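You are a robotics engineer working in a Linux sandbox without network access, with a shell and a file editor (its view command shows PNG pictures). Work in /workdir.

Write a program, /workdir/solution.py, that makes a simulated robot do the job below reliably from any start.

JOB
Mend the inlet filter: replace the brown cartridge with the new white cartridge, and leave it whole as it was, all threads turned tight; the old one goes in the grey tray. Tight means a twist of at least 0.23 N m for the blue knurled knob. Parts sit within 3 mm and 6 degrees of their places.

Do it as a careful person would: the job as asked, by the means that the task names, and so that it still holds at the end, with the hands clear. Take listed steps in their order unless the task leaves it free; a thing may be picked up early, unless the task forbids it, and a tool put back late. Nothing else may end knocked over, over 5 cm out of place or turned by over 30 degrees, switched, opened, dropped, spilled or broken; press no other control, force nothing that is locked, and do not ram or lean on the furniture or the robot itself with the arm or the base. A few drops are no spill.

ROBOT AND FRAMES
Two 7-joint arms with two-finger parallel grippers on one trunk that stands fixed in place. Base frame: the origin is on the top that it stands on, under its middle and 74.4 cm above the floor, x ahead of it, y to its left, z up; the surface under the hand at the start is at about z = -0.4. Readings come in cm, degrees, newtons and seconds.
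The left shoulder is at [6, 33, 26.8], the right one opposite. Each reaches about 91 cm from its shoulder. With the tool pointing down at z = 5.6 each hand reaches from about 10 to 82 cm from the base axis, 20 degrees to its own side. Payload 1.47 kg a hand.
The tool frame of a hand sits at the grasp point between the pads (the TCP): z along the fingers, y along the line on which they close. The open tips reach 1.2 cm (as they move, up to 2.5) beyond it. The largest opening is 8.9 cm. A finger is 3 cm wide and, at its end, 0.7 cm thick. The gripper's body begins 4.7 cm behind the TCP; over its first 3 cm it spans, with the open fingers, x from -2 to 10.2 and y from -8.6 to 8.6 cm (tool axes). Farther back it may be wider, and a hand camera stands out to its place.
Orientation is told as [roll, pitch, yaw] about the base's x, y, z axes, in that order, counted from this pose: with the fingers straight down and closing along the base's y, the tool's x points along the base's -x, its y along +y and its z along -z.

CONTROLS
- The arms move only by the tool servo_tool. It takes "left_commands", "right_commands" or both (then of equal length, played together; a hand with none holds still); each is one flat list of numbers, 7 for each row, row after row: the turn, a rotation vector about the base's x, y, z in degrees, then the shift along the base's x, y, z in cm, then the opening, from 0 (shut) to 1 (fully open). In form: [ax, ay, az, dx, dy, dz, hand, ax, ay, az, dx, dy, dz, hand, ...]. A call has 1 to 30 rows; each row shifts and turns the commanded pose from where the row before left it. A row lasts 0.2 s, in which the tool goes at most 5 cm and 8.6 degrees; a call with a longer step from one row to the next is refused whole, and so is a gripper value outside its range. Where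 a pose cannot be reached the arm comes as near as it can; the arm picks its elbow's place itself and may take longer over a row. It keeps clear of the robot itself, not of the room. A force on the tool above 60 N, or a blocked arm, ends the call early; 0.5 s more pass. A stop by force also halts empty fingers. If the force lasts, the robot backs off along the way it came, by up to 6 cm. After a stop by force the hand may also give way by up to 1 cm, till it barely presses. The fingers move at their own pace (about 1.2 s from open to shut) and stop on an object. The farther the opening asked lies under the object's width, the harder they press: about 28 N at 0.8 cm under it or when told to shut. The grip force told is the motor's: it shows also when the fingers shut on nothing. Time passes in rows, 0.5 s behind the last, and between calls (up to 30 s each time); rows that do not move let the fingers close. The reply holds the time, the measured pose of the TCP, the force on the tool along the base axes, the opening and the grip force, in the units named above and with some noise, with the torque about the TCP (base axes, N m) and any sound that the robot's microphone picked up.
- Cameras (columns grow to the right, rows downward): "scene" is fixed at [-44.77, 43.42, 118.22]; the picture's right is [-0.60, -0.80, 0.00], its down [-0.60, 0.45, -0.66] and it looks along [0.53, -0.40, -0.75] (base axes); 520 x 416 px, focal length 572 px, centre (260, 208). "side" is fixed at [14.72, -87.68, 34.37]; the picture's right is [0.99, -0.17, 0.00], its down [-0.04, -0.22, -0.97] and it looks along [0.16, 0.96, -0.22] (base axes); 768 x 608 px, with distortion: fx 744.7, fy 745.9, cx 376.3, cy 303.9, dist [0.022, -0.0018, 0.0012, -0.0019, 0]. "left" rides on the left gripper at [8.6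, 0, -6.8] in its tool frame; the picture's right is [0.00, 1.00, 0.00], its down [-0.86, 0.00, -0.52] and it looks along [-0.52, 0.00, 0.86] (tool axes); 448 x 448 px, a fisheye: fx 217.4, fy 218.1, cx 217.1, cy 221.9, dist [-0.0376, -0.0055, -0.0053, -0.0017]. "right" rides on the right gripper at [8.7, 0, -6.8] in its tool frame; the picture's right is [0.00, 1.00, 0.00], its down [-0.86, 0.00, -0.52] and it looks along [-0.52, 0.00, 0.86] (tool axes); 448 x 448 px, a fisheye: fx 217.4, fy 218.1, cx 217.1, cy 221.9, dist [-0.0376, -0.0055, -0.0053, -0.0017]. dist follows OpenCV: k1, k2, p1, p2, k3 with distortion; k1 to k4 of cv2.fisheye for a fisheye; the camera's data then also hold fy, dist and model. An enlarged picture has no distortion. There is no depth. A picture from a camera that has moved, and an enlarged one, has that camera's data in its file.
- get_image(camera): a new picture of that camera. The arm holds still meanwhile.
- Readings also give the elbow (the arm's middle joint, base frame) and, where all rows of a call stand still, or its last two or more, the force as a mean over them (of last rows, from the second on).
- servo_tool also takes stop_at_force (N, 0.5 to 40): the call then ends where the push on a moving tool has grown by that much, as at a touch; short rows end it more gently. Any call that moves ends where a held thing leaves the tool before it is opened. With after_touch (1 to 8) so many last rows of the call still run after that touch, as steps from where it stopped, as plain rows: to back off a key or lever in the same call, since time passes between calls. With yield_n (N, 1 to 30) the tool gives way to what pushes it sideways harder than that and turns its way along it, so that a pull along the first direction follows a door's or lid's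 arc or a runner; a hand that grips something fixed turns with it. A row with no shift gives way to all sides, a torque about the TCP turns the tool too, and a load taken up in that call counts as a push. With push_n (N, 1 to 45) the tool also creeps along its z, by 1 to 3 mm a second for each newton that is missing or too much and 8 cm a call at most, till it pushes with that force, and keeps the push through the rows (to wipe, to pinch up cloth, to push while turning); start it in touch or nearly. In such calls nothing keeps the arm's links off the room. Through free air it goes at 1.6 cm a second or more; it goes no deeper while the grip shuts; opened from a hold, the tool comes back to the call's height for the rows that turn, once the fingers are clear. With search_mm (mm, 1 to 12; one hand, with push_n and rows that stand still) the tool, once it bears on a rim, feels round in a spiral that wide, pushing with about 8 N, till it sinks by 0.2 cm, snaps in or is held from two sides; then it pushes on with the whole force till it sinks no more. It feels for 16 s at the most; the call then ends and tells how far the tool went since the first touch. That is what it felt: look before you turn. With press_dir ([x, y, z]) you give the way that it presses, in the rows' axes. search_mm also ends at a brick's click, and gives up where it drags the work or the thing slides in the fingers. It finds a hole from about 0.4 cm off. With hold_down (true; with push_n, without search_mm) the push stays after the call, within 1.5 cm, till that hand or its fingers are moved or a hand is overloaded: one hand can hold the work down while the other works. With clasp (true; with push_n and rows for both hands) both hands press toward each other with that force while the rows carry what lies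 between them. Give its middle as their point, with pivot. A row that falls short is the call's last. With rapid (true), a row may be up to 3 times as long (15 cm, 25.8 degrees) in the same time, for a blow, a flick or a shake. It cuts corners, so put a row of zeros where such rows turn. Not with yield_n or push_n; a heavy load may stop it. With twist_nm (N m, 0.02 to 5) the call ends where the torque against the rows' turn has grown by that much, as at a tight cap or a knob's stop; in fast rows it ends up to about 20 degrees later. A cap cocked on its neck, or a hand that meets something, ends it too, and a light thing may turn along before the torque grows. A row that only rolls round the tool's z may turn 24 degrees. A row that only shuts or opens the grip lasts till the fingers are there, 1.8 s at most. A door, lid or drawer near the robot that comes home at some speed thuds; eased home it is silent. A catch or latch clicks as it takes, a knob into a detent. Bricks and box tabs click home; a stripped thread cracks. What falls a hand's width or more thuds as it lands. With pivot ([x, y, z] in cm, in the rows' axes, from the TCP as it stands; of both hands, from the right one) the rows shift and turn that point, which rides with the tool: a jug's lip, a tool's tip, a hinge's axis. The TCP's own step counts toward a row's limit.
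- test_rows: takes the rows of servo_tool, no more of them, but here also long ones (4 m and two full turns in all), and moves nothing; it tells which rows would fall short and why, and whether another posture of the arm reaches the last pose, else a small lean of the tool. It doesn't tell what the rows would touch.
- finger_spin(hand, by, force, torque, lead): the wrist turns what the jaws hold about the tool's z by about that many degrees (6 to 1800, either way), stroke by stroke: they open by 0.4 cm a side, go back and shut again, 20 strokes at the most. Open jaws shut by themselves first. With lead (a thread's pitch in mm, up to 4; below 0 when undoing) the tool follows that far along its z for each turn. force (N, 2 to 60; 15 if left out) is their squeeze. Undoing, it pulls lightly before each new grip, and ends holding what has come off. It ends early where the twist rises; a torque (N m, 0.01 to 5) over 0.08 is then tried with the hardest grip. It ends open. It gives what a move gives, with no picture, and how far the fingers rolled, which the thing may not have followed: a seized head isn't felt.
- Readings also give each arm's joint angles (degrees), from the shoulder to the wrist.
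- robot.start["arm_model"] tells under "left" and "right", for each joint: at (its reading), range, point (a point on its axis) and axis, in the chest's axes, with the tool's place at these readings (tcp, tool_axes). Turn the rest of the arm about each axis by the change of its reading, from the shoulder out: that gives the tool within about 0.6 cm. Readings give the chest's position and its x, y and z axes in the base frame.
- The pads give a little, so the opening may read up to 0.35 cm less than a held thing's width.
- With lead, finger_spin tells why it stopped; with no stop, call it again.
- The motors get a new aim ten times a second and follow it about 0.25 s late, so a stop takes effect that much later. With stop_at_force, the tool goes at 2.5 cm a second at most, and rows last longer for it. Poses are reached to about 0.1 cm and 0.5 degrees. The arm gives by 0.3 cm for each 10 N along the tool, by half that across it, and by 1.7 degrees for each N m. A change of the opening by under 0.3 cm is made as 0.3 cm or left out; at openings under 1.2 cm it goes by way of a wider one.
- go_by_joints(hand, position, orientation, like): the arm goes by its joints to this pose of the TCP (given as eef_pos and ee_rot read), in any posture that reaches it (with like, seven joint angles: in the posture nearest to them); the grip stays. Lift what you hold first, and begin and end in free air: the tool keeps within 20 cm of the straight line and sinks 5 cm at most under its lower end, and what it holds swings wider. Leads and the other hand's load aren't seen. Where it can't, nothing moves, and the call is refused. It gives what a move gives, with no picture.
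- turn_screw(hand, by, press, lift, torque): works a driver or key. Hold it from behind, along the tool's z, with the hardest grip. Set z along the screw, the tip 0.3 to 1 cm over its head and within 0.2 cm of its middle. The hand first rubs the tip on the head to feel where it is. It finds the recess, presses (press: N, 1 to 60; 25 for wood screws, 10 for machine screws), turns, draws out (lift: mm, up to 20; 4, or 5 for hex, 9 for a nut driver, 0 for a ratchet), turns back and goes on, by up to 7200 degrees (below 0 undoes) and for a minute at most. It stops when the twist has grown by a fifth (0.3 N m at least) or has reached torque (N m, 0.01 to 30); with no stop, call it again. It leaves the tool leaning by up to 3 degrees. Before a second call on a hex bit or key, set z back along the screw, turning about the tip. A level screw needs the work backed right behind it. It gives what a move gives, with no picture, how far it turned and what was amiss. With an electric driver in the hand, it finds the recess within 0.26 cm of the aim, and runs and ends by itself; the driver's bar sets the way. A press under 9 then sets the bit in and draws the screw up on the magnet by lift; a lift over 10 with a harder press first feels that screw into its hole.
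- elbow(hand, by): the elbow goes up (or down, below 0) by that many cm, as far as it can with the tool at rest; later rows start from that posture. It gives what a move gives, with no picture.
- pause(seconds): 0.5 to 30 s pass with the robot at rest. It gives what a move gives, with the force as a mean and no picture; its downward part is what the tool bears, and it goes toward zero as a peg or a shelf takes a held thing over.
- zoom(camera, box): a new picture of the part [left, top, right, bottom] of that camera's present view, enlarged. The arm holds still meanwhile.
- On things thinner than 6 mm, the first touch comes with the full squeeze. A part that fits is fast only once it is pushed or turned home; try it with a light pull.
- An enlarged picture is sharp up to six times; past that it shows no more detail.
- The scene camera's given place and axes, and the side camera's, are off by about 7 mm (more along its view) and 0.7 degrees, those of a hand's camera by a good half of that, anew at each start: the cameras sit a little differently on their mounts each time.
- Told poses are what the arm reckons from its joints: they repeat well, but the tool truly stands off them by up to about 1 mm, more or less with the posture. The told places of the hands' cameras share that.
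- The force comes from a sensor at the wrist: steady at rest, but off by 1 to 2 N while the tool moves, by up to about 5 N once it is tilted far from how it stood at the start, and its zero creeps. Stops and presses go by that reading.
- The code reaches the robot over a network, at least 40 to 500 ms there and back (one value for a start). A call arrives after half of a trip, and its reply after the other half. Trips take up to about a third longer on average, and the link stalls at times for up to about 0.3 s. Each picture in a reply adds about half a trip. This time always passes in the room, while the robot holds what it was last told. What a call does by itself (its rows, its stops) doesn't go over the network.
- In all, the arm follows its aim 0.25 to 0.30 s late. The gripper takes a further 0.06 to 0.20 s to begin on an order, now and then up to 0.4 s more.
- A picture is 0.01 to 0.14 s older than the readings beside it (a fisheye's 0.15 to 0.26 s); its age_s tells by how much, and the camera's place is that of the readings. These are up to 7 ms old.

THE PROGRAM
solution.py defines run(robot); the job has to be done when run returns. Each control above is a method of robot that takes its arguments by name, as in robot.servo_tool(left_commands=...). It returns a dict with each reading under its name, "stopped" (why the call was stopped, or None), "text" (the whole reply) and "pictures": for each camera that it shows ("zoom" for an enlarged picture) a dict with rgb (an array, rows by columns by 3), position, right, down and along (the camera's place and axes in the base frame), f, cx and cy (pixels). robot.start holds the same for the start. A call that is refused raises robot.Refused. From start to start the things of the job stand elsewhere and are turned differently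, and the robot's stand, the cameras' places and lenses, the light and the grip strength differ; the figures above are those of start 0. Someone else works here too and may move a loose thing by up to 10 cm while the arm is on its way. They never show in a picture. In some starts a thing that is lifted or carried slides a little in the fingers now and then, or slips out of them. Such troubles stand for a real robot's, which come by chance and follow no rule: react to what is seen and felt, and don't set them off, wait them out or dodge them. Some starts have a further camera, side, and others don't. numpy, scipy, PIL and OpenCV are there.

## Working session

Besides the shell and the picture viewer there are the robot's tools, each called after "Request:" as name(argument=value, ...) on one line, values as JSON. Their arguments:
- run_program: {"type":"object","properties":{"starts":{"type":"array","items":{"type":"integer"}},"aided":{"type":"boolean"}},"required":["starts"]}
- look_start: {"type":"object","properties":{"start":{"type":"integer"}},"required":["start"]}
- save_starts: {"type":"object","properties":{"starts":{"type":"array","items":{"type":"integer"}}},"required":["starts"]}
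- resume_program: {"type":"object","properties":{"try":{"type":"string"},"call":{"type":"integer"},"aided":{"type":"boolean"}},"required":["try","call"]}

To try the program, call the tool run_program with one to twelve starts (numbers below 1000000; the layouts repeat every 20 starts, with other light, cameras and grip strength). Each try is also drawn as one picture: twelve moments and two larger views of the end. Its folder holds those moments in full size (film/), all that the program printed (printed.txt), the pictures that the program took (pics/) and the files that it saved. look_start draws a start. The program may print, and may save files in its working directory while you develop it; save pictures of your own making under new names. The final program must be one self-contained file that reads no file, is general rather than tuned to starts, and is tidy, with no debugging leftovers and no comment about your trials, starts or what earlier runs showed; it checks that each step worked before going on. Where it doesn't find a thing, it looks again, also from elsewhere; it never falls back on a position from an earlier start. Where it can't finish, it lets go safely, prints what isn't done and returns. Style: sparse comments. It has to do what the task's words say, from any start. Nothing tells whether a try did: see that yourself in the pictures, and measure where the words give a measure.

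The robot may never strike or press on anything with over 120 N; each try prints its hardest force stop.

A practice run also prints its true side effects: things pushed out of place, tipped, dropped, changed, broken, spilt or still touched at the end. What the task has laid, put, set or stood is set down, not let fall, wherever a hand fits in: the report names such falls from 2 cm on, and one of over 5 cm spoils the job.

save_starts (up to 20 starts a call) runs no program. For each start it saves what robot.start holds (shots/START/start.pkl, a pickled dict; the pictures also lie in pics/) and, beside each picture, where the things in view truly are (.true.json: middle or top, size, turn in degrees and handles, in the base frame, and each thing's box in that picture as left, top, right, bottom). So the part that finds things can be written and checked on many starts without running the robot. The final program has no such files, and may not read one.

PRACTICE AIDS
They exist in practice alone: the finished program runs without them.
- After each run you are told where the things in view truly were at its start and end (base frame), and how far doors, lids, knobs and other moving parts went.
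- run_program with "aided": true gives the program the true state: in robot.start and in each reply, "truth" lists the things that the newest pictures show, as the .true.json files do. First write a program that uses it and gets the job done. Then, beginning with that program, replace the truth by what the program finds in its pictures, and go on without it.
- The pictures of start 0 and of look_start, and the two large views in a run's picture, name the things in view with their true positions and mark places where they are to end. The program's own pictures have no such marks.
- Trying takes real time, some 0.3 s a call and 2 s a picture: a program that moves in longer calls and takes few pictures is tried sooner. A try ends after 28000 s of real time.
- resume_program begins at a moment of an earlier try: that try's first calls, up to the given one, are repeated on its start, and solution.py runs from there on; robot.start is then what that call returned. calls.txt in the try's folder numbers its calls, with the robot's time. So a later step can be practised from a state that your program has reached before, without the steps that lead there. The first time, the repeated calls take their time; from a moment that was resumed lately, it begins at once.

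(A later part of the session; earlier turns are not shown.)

```bash
cd /workdir; mkdir -p dev; cat > dev/truth.py <<'E'
import json,glob,pickle
def truth(s):
    seen={}
    for f in glob.glob(f'/workdir/shots/{s}/pics/*.true.json'):
        for t in json.load(open(f))['things']: seen[t['name']]=t
    return seen
def start(s): return pickle.load(open(f'/workdir/shots/{s}/start.pkl','rb'))
E
python3 -c "
import sys; sys.path.insert(0,'dev')
from truth import *
for s in range(20):
    T=truth(s); d=start(s)
    print(s,'F',T['clear filter bowl']['centre'],T['clear filter bowl']['yaw'],'K',T['blue knurled knob']['foot_top_z'],'W',T['white cartridge']['centre'],T['white cartridge']['tilt'],'T',T['scrap']['top'],T['scrap']['yaw'],'L',T['leaflet']['centre'][:2],T['leaflet']['yaw'],d['left_eef_pos'],d['right_eef_pos'],list(d['pictures']), [n for n in T if n not in truth(0)])
"
python3 -c "
import cv2,numpy as np
for cam,sc in (('scene',0.75),('left',0.85),('right',0.85)):
    ims=[cv2.resize(cv2.imread(f'shots/{s}/pics/000_{cam}.png'),None,fx=sc,fy=sc,interpolation=cv2.INTER_AREA) for s in range(20)]
    cv2.imwrite(f'dev/all_{cam}.png',np.vstack([np.hstack(ims[i*5:i*5+5]) for i in range(4)]))
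"
```

```text
0 F [20.9, 8.9, 7.0] -83.0 K [11.7, 13.5] W [13.1, -2.1, 1.4] 0 T [26.7, -22.6, 0.0] -83.0 L [55.5, 21.9] -76.0 [38.06, 9.28, 37.7] [36.13, -15.03, 39.66] ['scene', 'right', 'left', 'side'] []
1 F [19.2, 5.8, 6.9] -84.0 K [11.6, 13.4] W [7.3, -7.4, 1.3] 0 T [31.5, -17.0, -0.1] 159.0 L [58.2, -1.3] -84.0 [37.82, 10.24, 33.69] [38.65, -25.52, 34.52] ['scene', 'right', 'left', 'side'] []
2 F [15.5, 14.6, 7.0] -87.0 K [11.9, 13.7] W [13.5, -2.9, 1.3] 0 T [19.4, -17.3, -0.1] -87.0 L [41.0, 24.6] -106.0 [32.36, 22.07, 41.79] [36.98, -12.87, 36.39] ['scene', 'right', 'left', 'side'] []
3 F [19.2, 14.9, 7.3] -85.0 K [12.1, 13.9] W [36.5, 10.7, 1.6] 0 T [24.3, -16.7, 0.2] -85.0 L [57.7, 6.0] -82.0 [34.44, 30.92, 33.78] [39.0, -3.62, 31.48] ['scene', 'right', 'left', 'side'] []
4 F [19.8, 10.2, 6.5] -95.0 K [11.2, 13.0] W [33.9, 11.6, 0.9] 0 T [19.0, -21.8, -0.5] -95.0 L [53.1, -0.6] -91.0 [34.7, 18.1, 35.58] [38.04, -9.24, 30.53] ['scene', 'right', 'left', 'side'] []
5 F [24.4, 18.4, 7.3] -94.0 K [12.0, 13.8] W [27.3, 2.7, 1.6] 0 T [24.1, -13.7, 0.2] -94.0 L [49.3, 12.7] -97.0 [33.84, 31.56, 37.77] [39.03, -2.95, 31.58] ['scene', 'right', 'left', 'side'] []
6 F [23.8, 12.1, 7.3] -89.0 K [12.0, 13.8] W [11.1, 16.8, 1.7] 0 T [26.3, -19.9, 0.3] -89.0 L [53.9, 8.9] -75.0 [30.25, 24.9, 40.34] [31.77, -3.9, 40.5] ['scene', 'right', 'left', 'side'] []
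7 F [18.8, 17.1, 6.7] -97.0 K [11.4, 13.2] W [10.0, 6.2, 1.1] 0 T [17.0, -14.9, -0.3] -97.0 L [44.7, 27.5] -83.0 [35.69, 29.52, 38.48] [39.17, -0.88, 40.98] ['scene', 'right', 'left', 'side'] []
8 F [27.1, 18.1, 7.4] -96.0 K [12.2, 14.0] W [24.8, -1.8, 1.8] 0 T [25.5, -13.9, 0.4] -96.0 L [59.9, 14.7] -88.0 [35.82, 29.18, 34.18] [52.75, -8.43, 34.71] ['scene', 'right', 'left', 'side'] []
9 F [22.3, 13.4, 7.1] -90.0 K [11.9, 13.7] W [23.8, -1.5, 1.5] 0 T [24.4, -18.6, 0.1] -90.0 L [46.8, 1.2] -75.0 [35.24, 17.03, 33.88] [35.68, -16.09, 33.26] ['scene', 'right', 'left', 'side'] []
10 F [25.3, 9.0, 7.4] -93.0 K [12.1, 13.9] W [12.4, 4.2, 1.7] 0 T [25.9, -23.0, 0.3] -93.0 L [60.7, 18.4] -112.0 [37.24, 12.14, 36.93] [35.1, -17.36, 35.56] ['scene', 'right', 'left', 'side'] []
11 F [23.2, 12.9, 6.7] -86.0 K [11.3, 13.1] W [15.5, 7.8, 1.0] 0 T [27.5, -18.9, -0.4] -86.0 L [56.9, 18.6] -77.0 [34.09, 19.2, 36.83] [38.47, -7.32, 37.32] ['scene', 'right', 'left', 'side'] []
12 F [21.9, 4.7, 6.5] -95.0 K [11.3, 13.1] W [14.9, 12.5, 0.9] 0 T [21.7, -16.9, -0.5] 155.0 L [62.1, -0.9] -94.0 [33.7, 19.93, 40.1] [36.56, -14.02, 39.79] ['scene', 'right', 'left', 'side'] []
13 F [19.6, 16.1, 7.2] -84.0 K [11.9, 13.7] W [25.3, 25.9, 1.6] 0 T [34.8, 2.0, 0.2] -49.0 L [55.7, 24.0] -88.0 [33.69, 49.64, 35.92] [39.09, 2.22, 36.22] ['scene', 'right', 'left', 'side'] ['white vinegar jug']
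14 F [26.6, 7.1, 7.1] -97.0 K [11.9, 13.7] W [35.7, 1.0, 1.4] 0 T [24.9, -24.9, 0.0] -97.0 L [60.5, -6.0] -114.0 [37.78, 10.45, 41.72] [36.25, -14.8, 37.34] ['scene', 'right', 'left', 'side'] []
15 F [24.2, 11.7, 6.9] -92.0 K [11.6, 13.4] W [11.9, 2.0, 1.3] 0 T [33.8, -8.1, -0.1] 8.0 L [59.0, 2.9] -84.0 [37.14, 27.63, 32.27] [37.94, -9.88, 33.43] ['scene', 'right', 'left', 'side'] []
16 F [21.9, 25.3, 6.7] -91.0 K [11.7, 13.5] W [29.7, 17.2, 1.1] 0 T [23.2, -6.7, -0.3] -91.0 L [61.5, 38.1] -96.0 [45.43, 48.03, 32.26] [38.43, 7.54, 38.7] ['scene', 'right', 'left', 'side'] []
17 F [24.8, 5.9, 7.0] -92.0 K [11.7, 13.5] W [34.0, -21.6, 1.3] 0 T [22.7, -17.7, -0.1] -82.0 L [56.4, -4.0] -76.0 [50.69, 2.49, 32.49] [32.87, -21.33, 38.14] ['scene', 'right', 'left', 'side'] []
18 F [22.9, 12.1, 6.5] -94.0 K [11.5, 13.3] W [27.4, 0.7, 0.9] 0 T [21.7, -12.9, -0.5] 77.0 L [46.5, 15.4] -86.0 [39.73, 23.65, 32.42] [37.19, -12.16, 39.83] ['scene', 'right', 'left', 'side'] []
19 F [23.1, 6.0, 6.5] -95.0 K [11.1, 12.9] W [23.4, -8.9, 0.8] 0 T [22.5, -26.0, -0.6] -95.0 L [48.1, -6.2] -114.0 [38.29, 7.99, 35.95] [38.84, -35.33, 33.38] ['scene', 'right', 'left', 'side'] ['baking soda box']
```

View /workdir/dev/all_scene.png

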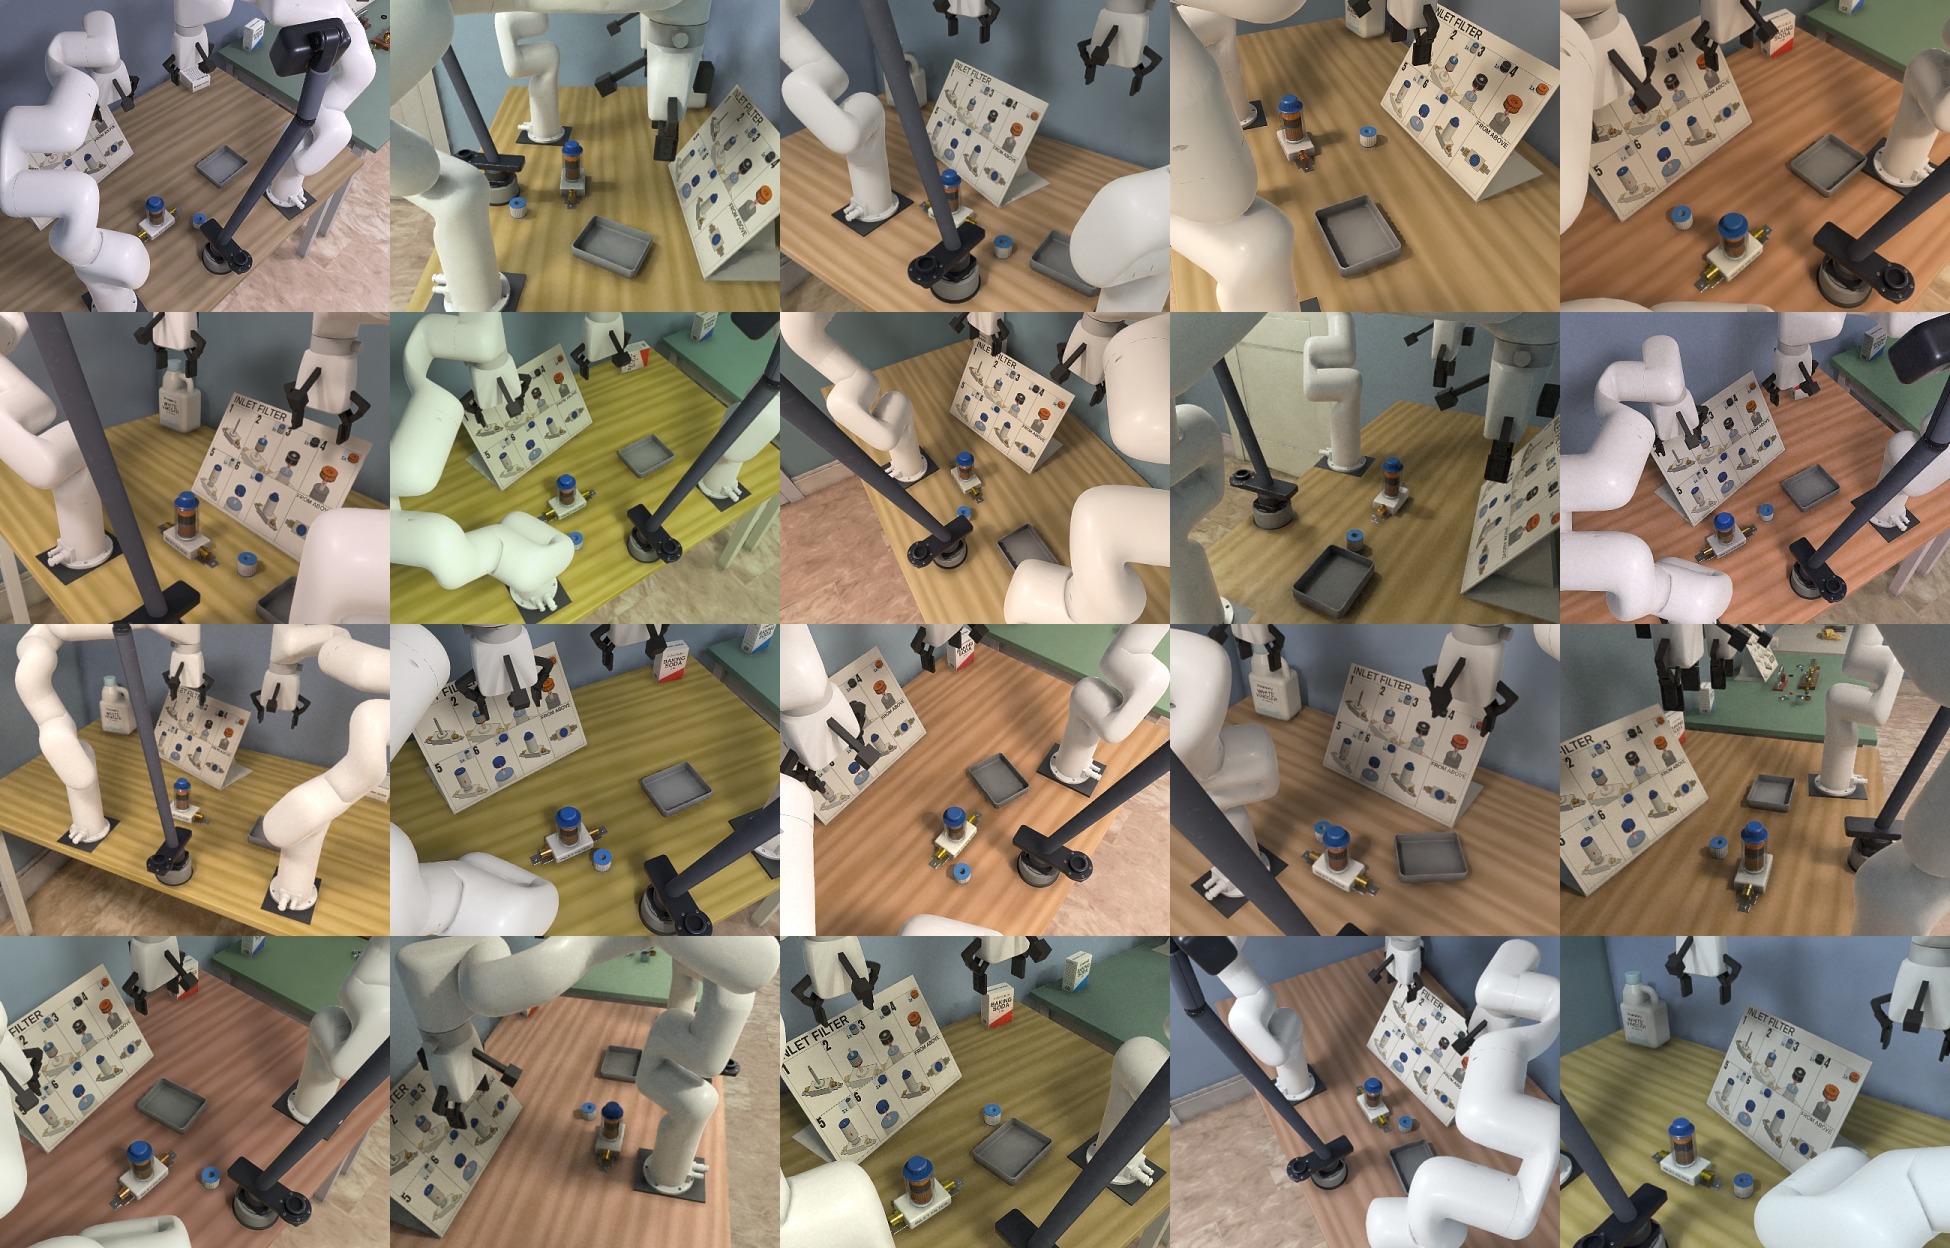

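View /workdir/dev/all_left.png

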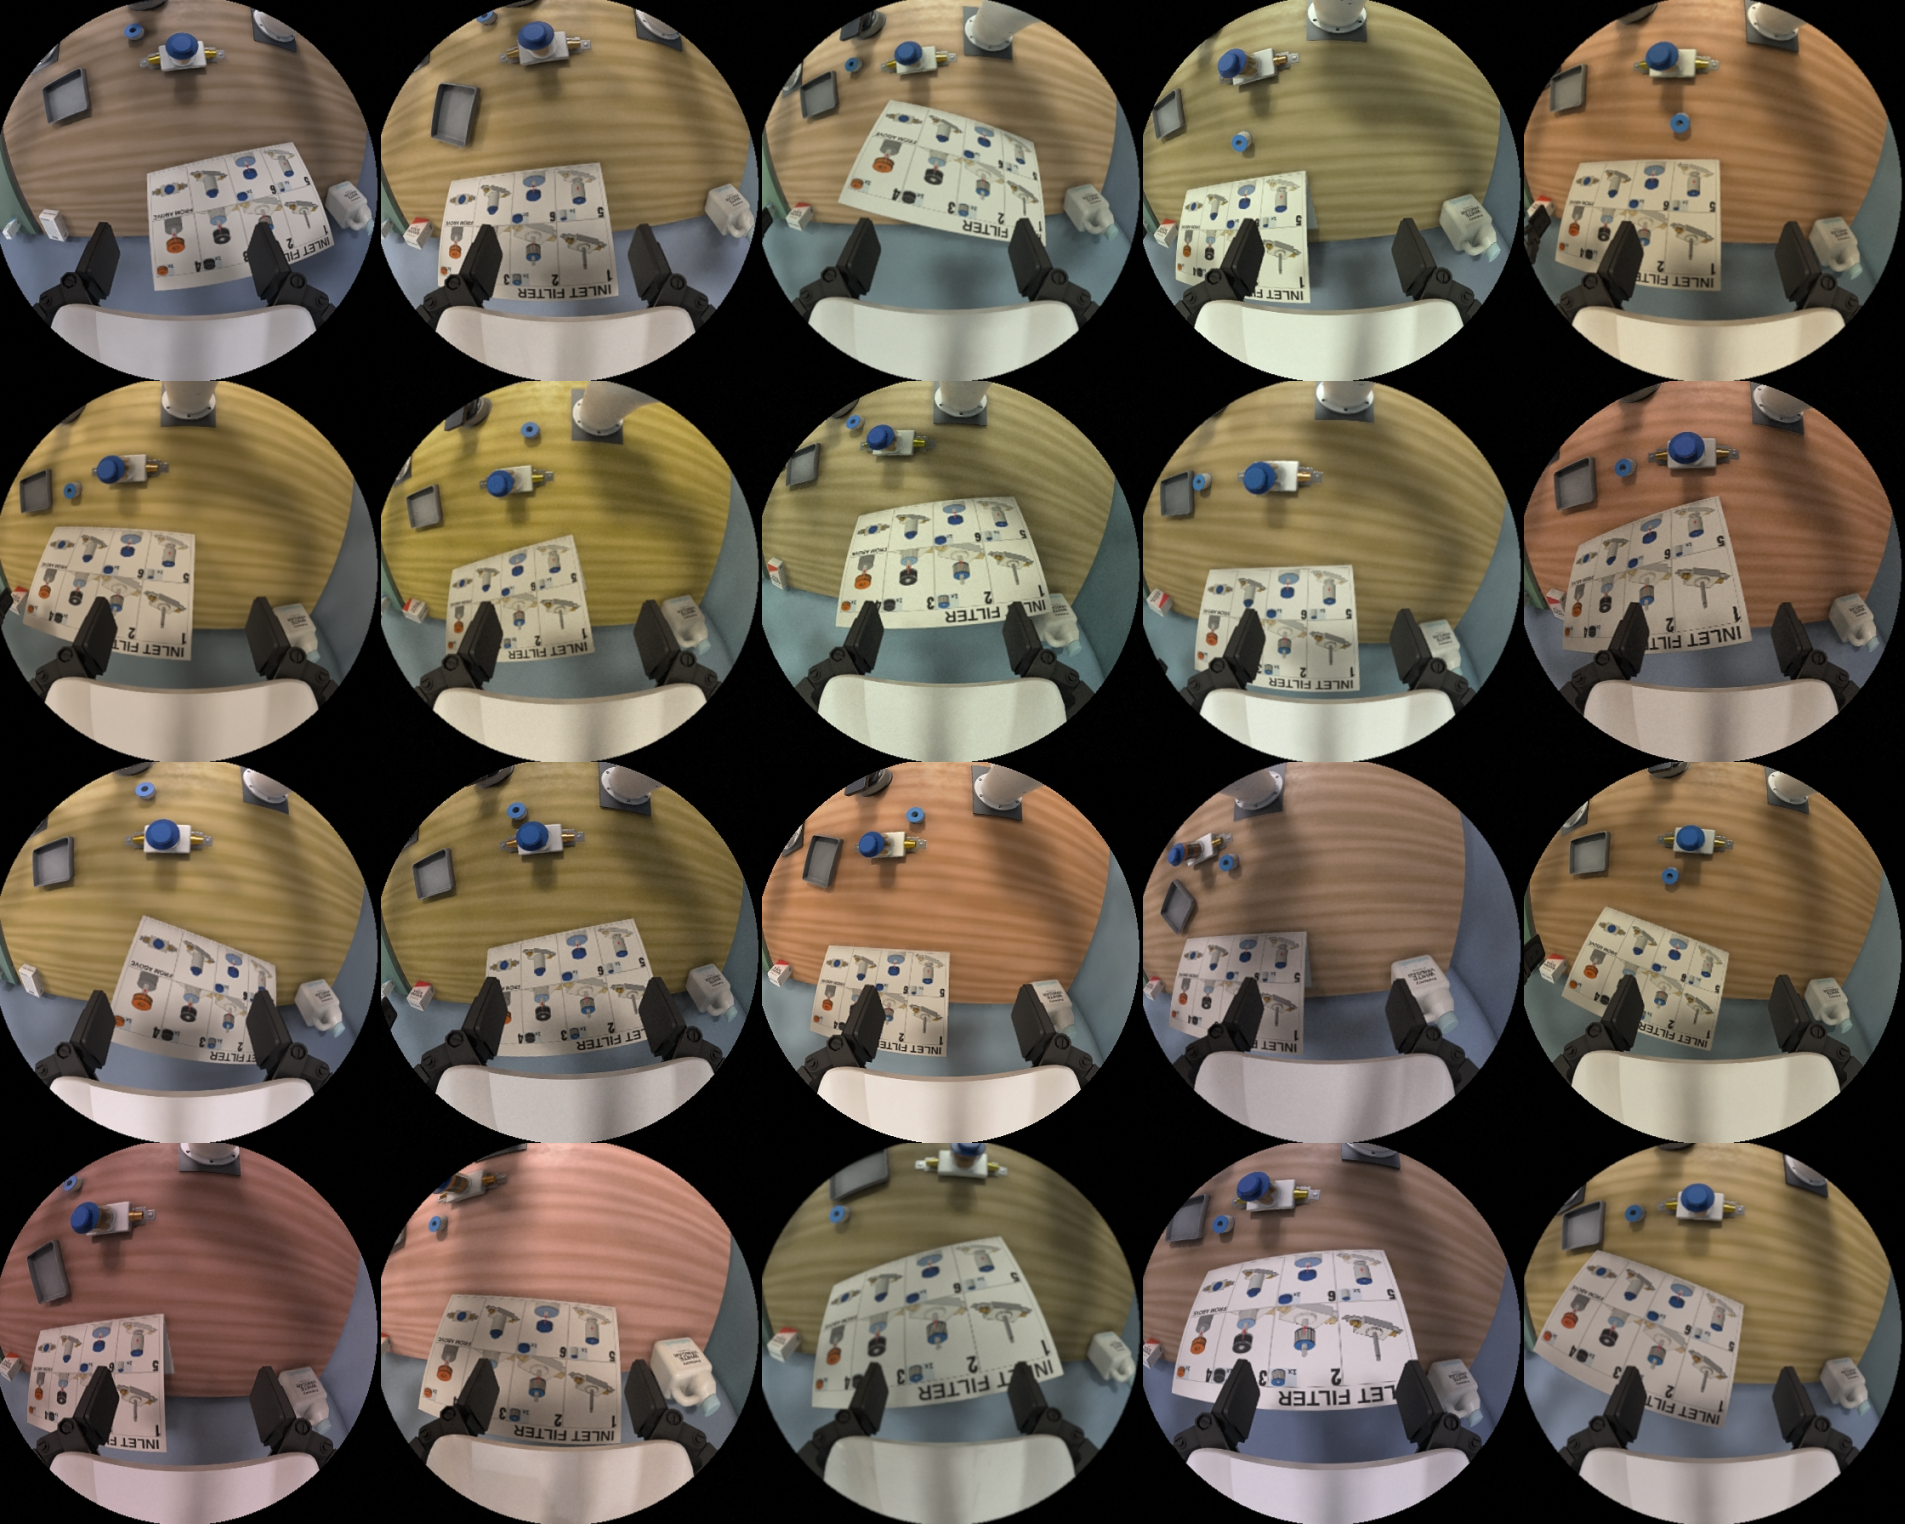

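```bash
cd /workdir; cat > solution.py <<'E'
import numpy as np, cv2
def save(n,p):
    cv2.imwrite(n+'.png',p['rgb'][:,:,::-1])
def run(robot):
    print([m for m in dir(robot) if not m.startswith('_')])
    r=robot.zoom(camera='side',box=[255,280,355,420]); print(r['text']); p=r['pictures']['zoom']; print({k:(v if k!='rgb' else v.shape) for k,v in p.items()})
    r=robot.zoom(camera='side',box=[210,380,280,450])
    r=robot.zoom(camera='left',box=[170,160,400,345]); p=r['pictures']['zoom']; print({k:(v if k!='rgb' else v.shape) for k,v in p.items()})
    r=robot.zoom(camera='left',box=[170,20,260,110]); p=r['pictures']['zoom']; print({k:(v if k!='rgb' else v.shape) for k,v in p.items()})
    r=robot.zoom(camera='side',box=[400,180,660,420])
    r=robot.servo_tool(left_commands=[0,0,0,-2,0,0,1]*3); print(r['text']); print(r.keys(), r['pictures'].keys())
    r=robot.test_rows(left_commands=[0,0,0,-11,0,-25,1]); print(r)
    r=robot.get_image(camera='left'); print(r['text']); print(r.keys())
    r=robot.pause(seconds=0.5); print(r['text'])
E
```

```text
(no output)
```

Request:
run_program(starts=[0], aided=true)

```text
start 0: the program ran to its end; ended at 5 s after 9 calls; force stops 0; side effects: none; picture: runs/002_start0/film.png
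truly, at the start (base frame, cm): white cartridge middle [13.1, -2.1, 1.4], turned -14.0 degrees; black carbon ring middle [20.9, 8.9, 7.9], turned -83.0 degrees; orange softener ring middle [20.9, 8.9, 9.9], turned -83.0 degrees; clear filter bowl middle [20.9, 8.9, 7.0], turned -83.0 degrees; blue knurled knob middle [20.9, 8.9, 12.6], turned 143.0 degrees; brown cartridge middle [20.9, 8.9, 4.9], turned -83.0 degrees; scrap top [26.7, -22.6, 0.0], turned -83.0 degrees; leaflet middle [55.5, 21.9, 12.8], turned -76.0 degrees; grey tray middle [26.7, -22.6, 1.1], turned -83.0 degrees
truly, at the end (base frame, cm): white cartridge middle [13.1, -2.1, 1.4], turned -14.0 degrees; black carbon ring middle [20.9, 8.9, 7.9], turned -83.0 degrees; orange softener ring middle [20.9, 8.9, 9.9], turned -83.0 degrees; clear filter bowl middle [20.9, 8.9, 7.0], turned -83.0 degrees; blue knurled knob middle [20.9, 8.9, 12.6], turned 143.0 degrees; brown cartridge middle [20.9, 8.9, 4.9], turned -83.0 degrees; scrap top [26.7, -22.6, 0.0], turned -83.0 degrees; leaflet middle [55.5, 21.9, 12.8], turned -76.0 degrees; grey tray middle [26.7, -22.6, 1.1], turned -83.0 degrees
, 1.0]]
dict_keys(['stopped', 'text', 'time', 'left_eef_pos', 'left_ee_rot', 'left_ft_force', 'left_torque', 'left_width', 'left_finger_force', 'left_joint angles', 'left_elbow', 'right_eef_pos', 'right_ee_rot', 'right_ft_force', 'right_torque', 'right_width', 'right_finger_force', 'right_joint angles', 'right_elbow', "left joints allow a turn about the tool's z of", 'chest position', 'chest axes', 'truth', 'pictures']) dict_keys([])
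{'stopped': None, 'text': 'every row is in reach', 'every row is in reach': '', 'truth': [{'name': 'white cartridge', 'centre': [13.1, -2.1, 1.4], 'size': [4.2, 4.2, 3.6], 'yaw': -14.0, 'tilt': 0, 'foot_top_z': [-0.4, 3.2]}, {'name': 'black carbon ring', 'centre': [20.9, 8.9, 7.9], 'size': [4.2, 4.2, 2.4], 'yaw': -83.0, 'tilt': 0, 'foot_top_z': [6.7, 9.1]}, {'name': 'orange softener ring', 'centre': [20.9, 8.9, 9.9], 'size': [4.2, 4.2, 1.7], 'yaw': -83.0, 'tilt': 0, 'foot_top_z': [9.1, 10.8]}, {'name': 'clear filter bowl', 'centre': [20.9, 8.9, 7.0], 'size': [5.7, 5.7, 9.3], 'yaw': -83.0, 'tilt': 0, 'foot_top_z': [2.4, 11.7]}, {'name': 'blue knurled knob', 'centre': [20.9, 8.9, 12.6], 'size': [3.6, 3.6, 1.8], 'yaw': 143.0, 'tilt': 0, 'foot_top_z': [11.7, 13.5]}, {'name': 'brown cartridge', 'centre': [20.9, 8.9, 4.9], 'size': [4.2, 4.2, 3.6], 'yaw': -83.0, 'tilt': 0, 'foot_top_z': [3.1, 6.7]}, {'name': 'scrap', 'top': [26.7, -22.6, 0.0], 'size': [14.4, 11.4], 'yaw': -83.0}, {'name': 'leaflet', 'centre': [55.5, 21.9, 12.8], 'size': [42.0, 19.3, 26.5], 'yaw': -76.0, 'tilt': 0, 'foot_top_z': [-0.4, 26.1]}, {'name': 'grey tray', 'centre': [26.7, -22.6, 1.1], 'size': [15.0, 12.0, 3.0], 'yaw': -83.0, 'tilt': 0, 'foot_top_z': [-0.4, 2.6]}], 'pictures': {}}
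taken
dict_keys(['stopped', 'text', 'taken', 'truth', 'pictures'])
time: 5.0
left_eef_pos: [32.09, 9.26, 37.71]
left_ee_rot: [0.0, 0.0, 0.0]
left_ft_force: [0.0, 0.1, 0.1]
left_mean force: [0.13, -0.01, 0.01]
left_torque: [-0.01, 0.0, 0.0]
left_width: 8.87
left_finger_force: 0.1
left_joint angles: [50.3, -23.5, -6.0, 115.3, -2.4, 88.1, -135.1]
left_elbow: [2.01, 38.7, 55.7]
right_eef_pos: [36.13, -15.03, 39.66]
right_ee_rot: [0.1, 0.0, 0.1]
right_ft_force: [0.0, -0.1, -0.1]
right_mean force: [0.05, -0.09, -0.09]
right_torque: [0.02, 0.0, 0.0]
right_width: 8.87
right_finger_force: 0.0
right_joint angles: [63.1, -25.8, -23.5, 111.5, -9.9, 92.3, -138.8]
right_elbow: [4.0, -41.51, 55.32]
chest position: [0.01, 0.01, 26.79]
chest axes: [[1.0, 0.0, 0.0], [0.0, 1.0, 0.0], [0.0, 0.0, 1.0]]
```

```bash
cd /workdir; ls -R runs/002_start0; cat runs/002_start0/printed.txt | head -60; cat runs/002_start0/calls.txt; ls runs
```

```text
runs/002_start0:
calls.txt
film
film.png
pics
printed.txt
solution.py

runs/002_start0/film:
00_0s.png
01_0s.png
02_0s.png
03_0s.png
04_0s.png
05_0s.png
06_5s.png
07_5s.png
08_5s.png
09_5s.png
10_5s.png
11_5s.png

runs/002_start0/pics:
000_left.json
000_left.png
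000_right.json
000_right.png
000_scene.json
000_scene.png
000_side.json
000_side.png
001_zoom.json
001_zoom.png
002_zoom.json
002_zoom.png
003_zoom.json
003_zoom.png
004_zoom.json
004_zoom.png
005_zoom.json
005_zoom.png
008_left.json
008_left.png
['Refused', 'start']
4.35 times; it has an f, cx and cy of its own
{'position': array([ 14.72, -87.68,  34.37]), 'right': array([ 0.9858, -0.1677,  0.    ]), 'down': array([-0.0373, -0.2191, -0.975 ]), 'along': array([ 0.1635,  0.9612, -0.2222]), 'f': 3243.1, 'cx': 694.0, 'cy': 103.8, 'age_s': 0.113, 'rgb': (608, 768, 3)}
{'position': array([29.4 ,  9.19, 44.37]), 'right': array([-7.e-04,  1.e+00, -0.e+00]), 'down': array([8.563e-01, 6.000e-04, 5.164e-01]), 'along': array([ 5.164e-01,  4.000e-04, -8.563e-01]), 'f': 247.3, 'cx': 62.3, 'cy': 147.0, 'age_s': 0.195, 'rgb': (448, 448, 3)}
{'position': array([29.4 ,  9.19, 44.37]), 'right': array([-7.e-04,  1.e+00, -0.e+00]), 'down': array([8.563e-01, 6.000e-04, 5.164e-01]), 'along': array([ 5.164e-01,  4.000e-04, -8.563e-01]), 'f': 471.7, 'cx': 231.8, 'cy': 717.0, 'age_s': 0.212, 'rgb': (448, 448, 3)}
time: 3.1
left_eef_pos: [32.07, 9.25, 37.72]
left_ee_rot: [0.0, -0.1, 0.0]
left_ft_force: [0.0, 0.1, 0.1]
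left_torque: [-0.01, 0.01, 0.0]
left_width: 8.87
left_finger_force: 0.0
left_joint angles: [50.3, -23.6, -6.0, 115.4, -2.5, 88.1, -135.1]
left_elbow: [2.01, 38.7, 55.7]
right_eef_pos: [36.13, -15.03, 39.65]
right_ee_rot: [0.1, 0.0, 0.1]
right_ft_force: [0.0, -0.1, -0.1]
right_torque: [0.02, 0.0, 0.0]
right_width: 8.87
right_finger_force: 0.0
right_joint angles: [63.1, -25.8, -23.5, 111.5, -9.9, 92.3, -138.8]
right_elbow: [4.0, -41.51, 55.32]
left joints allow a turn about the tool's z of: [110.0, -360.0]
chest position: [0.01, 0.01, 26.79]
chest axes: [[1.0, 0.0, 0.0], [0.0, 1.0, 0.0], [0.0, 0.0, 1.0]]
dict_keys(['stopped', 'text', 'time', 'left_eef_pos', 'left_ee_rot', 'left_ft_force', 'left_torque', 'left_width', 'left_finger_force', 'left_joint angles', 'left_elbow', 'right_eef_pos', 'right_ee_rot', 'right_ft_force', 'right_torque', 'right_width', 'right_finger_force', 'right_joint angles', 'right_elbow', "left joints allow a turn about the tool's z of", 'chest position', 'chest axes', 'truth', 'pictures']) dict_keys([])
{'stopped': None, 'text': 'every row is in reach', 'every row is in reach': '', 'truth': [{'name': 'white cartridge', 'centre': [13.1, -2.1, 1.4], 'size': [4.2, 4.2, 3.6], 'yaw': -14.0, 'tilt': 0, 'foot_top_z': [-0.4, 3.2]}, {'name': 'black carbon ring', 'centre': [20.9, 8.9, 7.9], 'size': [4.2, 4.2, 2.4], 'yaw': -83.0, 'tilt': 0, 'foot_top_z': [6.7, 9.1]}, {'name': 'orange softener ring', 'centre': [20.9, 8.9, 9.9], 'size': [4.2, 4.2, 1.7], 'yaw': -83.0, 'tilt': 0, 'foot_top_z': [9.1, 10.8]}, {'name': 'clear filter bowl', 'centre': [20.9, 8.9, 7.0], 'size': [5.7, 5.7, 9.3], 'yaw': -83.0, 'tilt': 0, 'foot_top_z': [2.4, 11.7]}, {'name': 'blue knurled knob', 'centre': [20.9, 8.9, 12.6], 'size': [3.6, 3.6, 1.8], 'yaw': 143.0, 'tilt': 0, 'foot_top_z': [11.7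, 13.5]}, {'name': 'brown cartridge', 'centre': [20.9, 8.9, 4.9], 'size': [4.2, 4.2, 3.6], 'yaw': -83.0, 'tilt': 0, 'foot_top_z': [3.1, 6.7]}, {'name': 'scrap', 'top': [26.7, -22.6, 0.0], 'size': [14.4, 11.4], 'yaw': -83.0}, {'name': 'leaflet', 'centre': [55.5, 21.9, 12.8], 'size': [42.0, 19.3, 26.5], 'yaw': -76.0, 'tilt': 0, 'foot_top_z': [-0.4, 26.1]}, {'name': 'grey tray', 'centre': [26.7, -22.6, 1.1], 'size': [15.0, 12.0, 3.0], 'yaw': -83.0, 'tilt': 0, 'foot_top_z': [-0.4, 2.6]}], 'pictures': {}}
taken
dict_keys(['stopped', 'text', 'taken', 'truth', 'pictures'])
time: 5.0
left_eef_pos: [32.09, 9.26, 37.71]
left_ee_rot: [0.0, 0.0, 0.0]
left_ft_force: [0.0, 0.1, 0.1]
left_mean force: [0.13, -0.01, 0.01]
left_torque: [-0.01, 0.0, 0.0]
left_width: 8.87
left_finger_force: 0.1
left_joint angles: [50.3, -23.5, -6.0, 115.3, -2.4, 88.1, -135.1]
left_elbow: [2.01, 38.7, 55.7]
right_eef_pos: [36.13, -15.03, 39.66]
right_ee_rot: [0.1, 0.0, 0.1]
right_ft_force: [0.0, -0.1, -0.1]
right_mean force: [0.05, -0.09, -0.09]
right_torque: [0.02, 0.0, 0.0]
right_width: 8.87
right_finger_force: 0.0
right_joint angles: [63.1, -25.8, -23.5, 111.5, -9.9, 92.3, -138.8]
right_elbow: [4.0, -41.51, 55.32]
chest position: [0.01, 0.01, 26.79]
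chest axes: [[1.0, 0.0, 0.0], [0.0, 1.0, 0.0], [0.0, 0.0, 1.0]]
1 0.2 s zoom
2 0.5 s zoom
3 0.9 s zoom
4 1.3 s zoom
5 1.6 s zoom
6 3.1 s servo_tool
7 3.4 s test_rows
8 3.6 s get_image
9 5.0 s pause
002_start0
```

View /workdir/runs/002_start0/pics/001_zoom.png

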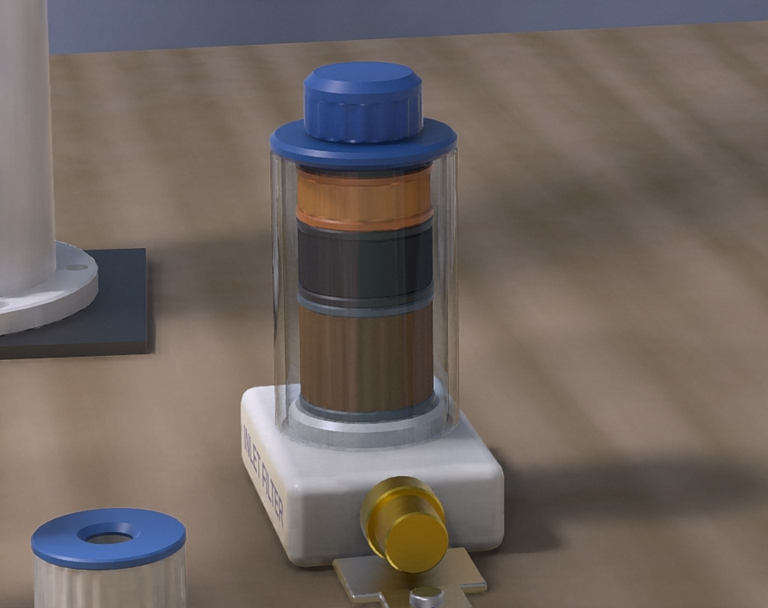

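View /workdir/runs/002_start0/pics/002_zoom.png

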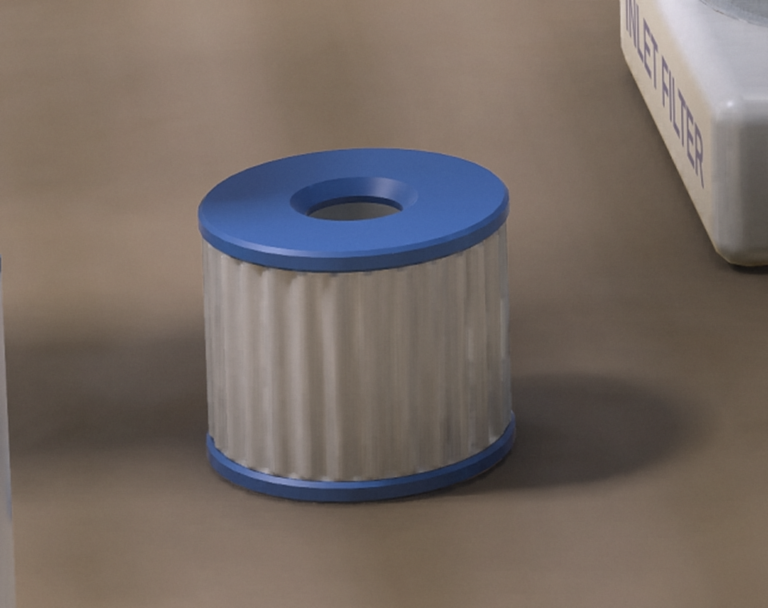

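View /workdir/runs/002_start0/pics/005_zoom.png

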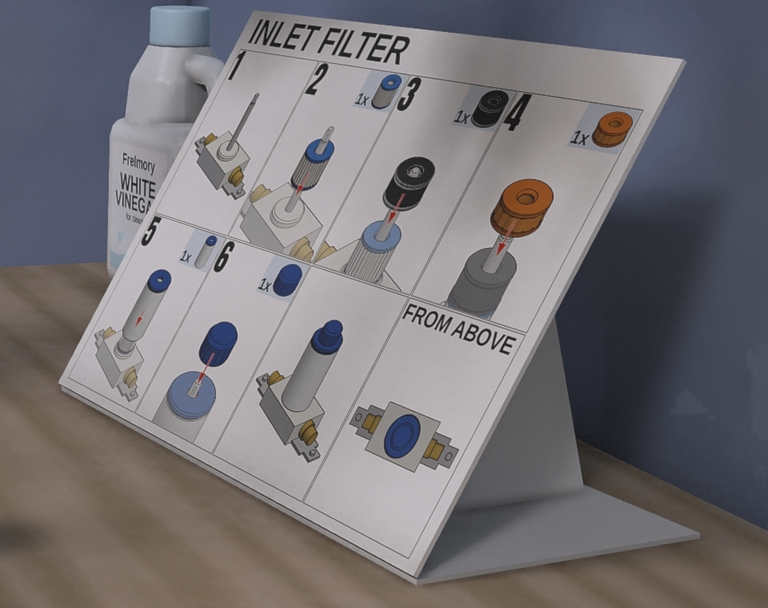

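View /workdir/runs/002_start0/pics/004_zoom.png

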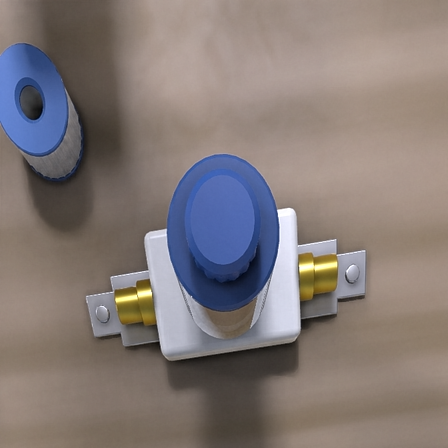

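```bash
cd /workdir; cat > dev/lib0.py <<'E'
import numpy as np, cv2
from scipy.spatial.transform import Rotation as Rot
R0=np.diag([-1.,1,-1])
def ori(yaw=0,tilt=0):
    return Rot.from_euler('z',yaw,degrees=True).as_matrix()@Rot.from_euler('y',-tilt,degrees=True).as_matrix()@R0
class Arm:
    def __init__(s,robot,name):
        s.r=robot; s.n=name; s.last=robot.start; s.open=min(1,robot.start[name+'_width']/8.87); s.truth={}
        s.upd(robot.start)
    def upd(s,r):
        if s.n+'_eef_pos' in r: s.last=r
        for t in r.get('truth',[]): s.truth[t['name']]=t
        return r
    @property
    def p(s): return np.array(s.last[s.n+'_eef_pos'])
    @property
    def R(s): return Rot.from_euler('xyz',s.last[s.n+'_ee_rot'],degrees=True).as_matrix()@R0
    def show(s,tag):
        r=s.last;n=s.n
        ex={k:v for k,v in r.items() if not k.startswith(('left','right','chest','truth','text','pictures','time','stopped','arm_model'))}
        print(tag,'t',r['time'],r[n+'_eef_pos'],r[n+'_ee_rot'],'F',r[n+'_ft_force'],'T',r[n+'_torque'],'w',r[n+'_width'],r[n+'_finger_force'],'J',r[n+'_joint angles'],r['stopped'],ex or '')
    def move(s,p=None,R=None,o=None,step=4.,tag='',**kw):
        p=s.p if p is None else np.array(p,float); R=s.R if R is None else R
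        if o is not None: s.open=o
        d=p-s.p; a=Rot.from_matrix(R@s.R.T).as_rotvec(degrees=True)
        n=int(max(1,np.ceil(np.linalg.norm(d)/step),np.ceil(np.linalg.norm(a)/8)))
        row=[float(v) for v in (*(a/n),*(d/n),s.open)]
        while n>0:
            k=min(n,30); n-=k
            r=s.upd(s.r.servo_tool(**{s.n+'_commands':row*k},**kw))
            if r['stopped']: break
        s.show('move '+tag); return r
    def grip(s,w):
        s.open=min(1,w/8.9)
        s.upd(s.r.servo_tool(**{s.n+'_commands':[0,0,0,0,0,0,s.open]*2})); s.show('grip')
    def pic(s,cam=None):
        return s.upd(s.r.get_image(camera=cam or s.n))
    def zoom(s,cam,box): return s.upd(s.r.zoom(camera=cam,box=box))
    def spin(s,**kw):
        r=s.upd(s.r.finger_spin(hand=s.n,**kw)); s.show('spin %s'%kw); return r
    def tr(s,n): 
        t=s.truth[n]; print('   truth',n,t['centre'],t['yaw'],t['tilt'],t['foot_top_z']); return t
E
cat dev/lib0.py > solution.py; cat >> solution.py <<'E'
def run(robot):
    L=Arm(robot,'left')
    k=L.tr('blue knurled knob'); x,y,_=k['centre']; z0=L.truth['white cartridge']['foot_top_z'][0]
    top=k['foot_top_z'][1]
    L.move([x,y,32],ori()); L.move([x,y,top+6],o=6/8.9); L.pic()
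    L.move([x,y,top+0.9],step=1.5,stop_at_force=5); L.pic()
    for i in range(3):
        r=L.spin(by=-1800,lead=-1.5,torque=0.6); print(r['text'][-600:]); L.pic(); L.tr('blue knurled knob')
        if L.last['left_finger_force']>3: break
    L.zoom('side',[255,250,355,390])
E
```

```text
(no output)
```

Request:
run_program(starts=[0], aided=true)

```text
start 0: the program ran to its end; ended at 161 s after 12 calls; force stops 0; side effects: wf knob is still touched; picture: runs/003_start0/film.png
truly, at the start (base frame, cm): white cartridge middle [13.1, -2.1, 1.4], turned -14.0 degrees; black carbon ring middle [20.9, 8.9, 7.9], turned -83.0 degrees; orange softener ring middle [20.9, 8.9, 9.9], turned -83.0 degrees; clear filter bowl middle [20.9, 8.9, 7.0], turned -83.0 degrees; blue knurled knob middle [20.9, 8.9, 12.6], turned 143.0 degrees; brown cartridge middle [20.9, 8.9, 4.9], turned -83.0 degrees; scrap top [26.7, -22.6, 0.0], turned -83.0 degrees; leaflet middle [55.5, 21.9, 12.8], turned -76.0 degrees; grey tray middle [26.7, -22.6, 1.1], turned -83.0 degrees
truly, at the end (base frame, cm): white cartridge middle [13.1, -2.1, 1.4], turned -14.0 degrees; black carbon ring middle [20.9, 8.9, 7.9], turned -83.0 degrees; orange softener ring middle [20.9, 8.9, 9.9], turned -83.0 degrees; clear filter bowl middle [20.9, 8.9, 7.0], turned -83.0 degrees; blue knurled knob middle [20.9, 8.9, 14.0], turned -68.0 degrees; brown cartridge middle [20.9, 8.9, 4.9], turned -83.0 degrees; scrap top [26.7, -22.6, 0.0], turned -83.0 degrees; grey tray middle [26.7, -22.6, 1.1], turned -83.0 degrees; leaflet middle [55.5, 21.9, 12.8], turned -76.0 degrees
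th: 5.36
left_finger_force: 0.0
left_joint angles: [3.8, -51.3, 52.6, 157.2, 42.3, 66.5, 153.3]
left_elbow: [-15.1, 30.21, 47.6]
right_eef_pos: [36.13, -15.03, 39.66]
right_ee_rot: [0.1, 0.0, 0.1]
right_ft_force: [-0.1, 0.0, -0.3]
right_mean force: [0.01, 0.11, -0.25]
right_torque: [0.0, -0.01, 0.0]
right_width: 8.87
right_finger_force: 0.1
right_joint angles: [63.1, -25.8, -23.5, 111.5, -9.9, 92.3, -138.8]
right_elbow: [4.0, -41.51, 55.32]
chest position: [0.01, 0.01, 26.79]
chest axes: [[1.0, 0.0, 0.0], [0.0, 1.0, 0.0], [0.0, 0.0, 1.0]]
fingers rolled: -1030.0
strokes: 6
   truth blue knurled knob [20.9, 8.9, 13.1] 92.0 0 [12.2, 14.0]
spin {'by': -1800, 'lead': -1.5, 'torque': 0.6} t 141.3 [20.95, 8.98, 15.1] [0.3, 0.0, -29.5] F [0.3, 0.6, 0.4] T [-0.09, 0.03, 0.0] w 5.36 0.1 J [0.6, -54.1, 54.5, 156.2, 44.4, 69.7, 171.7] None {'fingers rolled': -740.0, 'strokes': 5}
.03, 0.0]
left_width: 5.36
left_finger_force: 0.1
left_joint angles: [0.6, -54.1, 54.5, 156.2, 44.4, 69.7, 171.7]
left_elbow: [-16.02, 28.99, 46.48]
right_eef_pos: [36.13, -15.03, 39.66]
right_ee_rot: [0.1, 0.0, 0.1]
right_ft_force: [0.2, 0.1, -0.2]
right_mean force: [0.21, 0.08, -0.21]
right_torque: [-0.02, 0.03, -0.01]
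right_width: 8.87
right_finger_force: 0.1
right_joint angles: [63.0, -25.8, -23.4, 111.5, -9.9, 92.3, -138.8]
right_elbow: [4.0, -41.51, 55.32]
chest position: [0.01, 0.01, 26.79]
chest axes: [[1.0, 0.0, 0.0], [0.0, 1.0, 0.0], [0.0, 0.0, 1.0]]
fingers rolled: -740.0
strokes: 5
   truth blue knurled knob [20.9, 8.9, 13.4] 112.0 0 [12.5, 14.3]
spin {'by': -1800, 'lead': -1.5, 'torque': 0.6} t 159.7 [20.88, 8.99, 15.65] [0.3, -0.1, -29.2] F [0.3, 0.2, -0.2] T [-0.03, 0.05, -0.01] w 3.55 28.4 J [-1.1, -57.0, 54.9, 155.5, 45.6, 72.7, 170.6] it has come off its thread and is still held {'fingers rolled': -180.0, 'strokes': 2}
idth: 3.55
left_finger_force: 28.4
left_joint angles: [-1.1, -57.0, 54.9, 155.5, 45.6, 72.7, 170.6]
left_elbow: [-16.79, 28.21, 45.31]
right_eef_pos: [36.13, -15.03, 39.66]
right_ee_rot: [0.1, 0.0, 0.1]
right_ft_force: [0.1, 0.1, -0.2]
right_torque: [-0.02, 0.01, 0.0]
right_width: 8.87
right_finger_force: 0.1
right_joint angles: [63.0, -25.8, -23.4, 111.5, -9.9, 92.3, -138.8]
right_elbow: [4.0, -41.51, 55.32]
chest position: [0.01, 0.01, 26.79]
chest axes: [[1.0, 0.0, 0.0], [0.0, 1.0, 0.0], [0.0, 0.0, 1.0]]
fingers rolled: -180.0
strokes: 2
stopped: it has come off its thread and is still held
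   truth blue knurled knob [20.9, 8.9, 14.0] -68.0 0 [13.0, 14.9]
```

```bash
cd /workdir; grep -E "^(move|spin|   truth)" runs/003_start0/printed.txt; ls runs/003_start0/pics | grep png; cat > dev/mos.py <<'E'
import sys,cv2,numpy as np
out,cols,size=sys.argv[1],int(sys.argv[2]),int(sys.argv[3]); fs=sys.argv[4:]
ims=[]
for f in fs:
    im=cv2.imread(f); s=size/max(im.shape[:2]); im=cv2.resize(im,None,fx=s,fy=s,interpolation=cv2.INTER_AREA if s<1 else cv2.INTER_CUBIC)
    c=np.zeros((size,size,3),np.uint8); c[:im.shape[0],:im.shape[1]]=im[:size,:size]
    cv2.putText(c,f.split('/')[-1][:-4],(3,14),0,0.45,(0,255,255),1); ims.append(c)
while len(ims)%cols: ims.append(np.zeros_like(ims[0]))
cv2.imwrite(out,np.vstack([np.hstack(ims[i:i+cols]) for i in range(0,len(ims),cols)]))
E
python3 dev/mos.py dev/m.png 3 448 $(ls runs/003_start0/pics/*.png | grep -v 000_)
```

```text
   truth blue knurled knob [20.9, 8.9, 12.6] 143.0 0 [11.7, 13.5]
move  t 1.9 [20.91, 8.87, 32.01] [0.0, -0.1, 0.0] F [0.2, 0.4, 0.0] T [-0.06, 0.03, 0.0] w 8.87 0.0 J [54.0, -38.6, 3.2, 135.3, 1.8, 83.3, -123.8] None 
move  t 3.4 [20.87, 8.87, 19.48] [0.1, 0.0, 0.0] F [0.4, 0.1, 0.4] T [-0.02, 0.06, 0.0] w 6.0 0.0 J [54.5, -36.3, 3.6, 154.4, 2.3, 61.9, -123.7] None 
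move  t 6.6 [20.92, 8.94, 14.39] [0.0, -0.1, 0.0] F [0.0, -0.1, 0.4] T [0.0, -0.01, 0.0] w 6.0 0.1 J [54.6, -31.6, 3.8, 160.4, 2.5, 51.2, -123.7] None 
spin {'by': -1800, 'lead': -1.5, 'torque': 0.6} t 77.2 [20.95, 8.96, 14.81] [0.2, -0.3, -50.1] F [-0.1, 0.3, 0.5] T [-0.05, -0.02, 0.0] w 5.36 0.0 J [3.8, -51.3, 52.6, 157.2, 42.3, 66.5, 153.3] None {'fingers rolled': -1030.0, 'strokes': 6}
   truth blue knurled knob [20.9, 8.9, 13.1] 92.0 0 [12.2, 14.0]
spin {'by': -1800, 'lead': -1.5, 'torque': 0.6} t 141.3 [20.95, 8.98, 15.1] [0.3, 0.0, -29.5] F [0.3, 0.6, 0.4] T [-0.09, 0.03, 0.0] w 5.36 0.1 J [0.6, -54.1, 54.5, 156.2, 44.4, 69.7, 171.7] None {'fingers rolled': -740.0, 'strokes': 5}
   truth blue knurled knob [20.9, 8.9, 13.4] 112.0 0 [12.5, 14.3]
spin {'by': -1800, 'lead': -1.5, 'torque': 0.6} t 159.7 [20.88, 8.99, 15.65] [0.3, -0.1, -29.2] F [0.3, 0.2, -0.2] T [-0.03, 0.05, -0.01] w 3.55 28.4 J [-1.1, -57.0, 54.9, 155.5, 45.6, 72.7, 170.6] it has come off its thread and is still held {'fingers rolled': -180.0, 'strokes': 2}
   truth blue knurled knob [20.9, 8.9, 14.0] -68.0 0 [13.0, 14.9]
000_left.png
000_right.png
000_scene.png
000_side.png
003_left.png
006_left.png
009_left.png
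012_left.png
015_left.png
016_zoom.png
```

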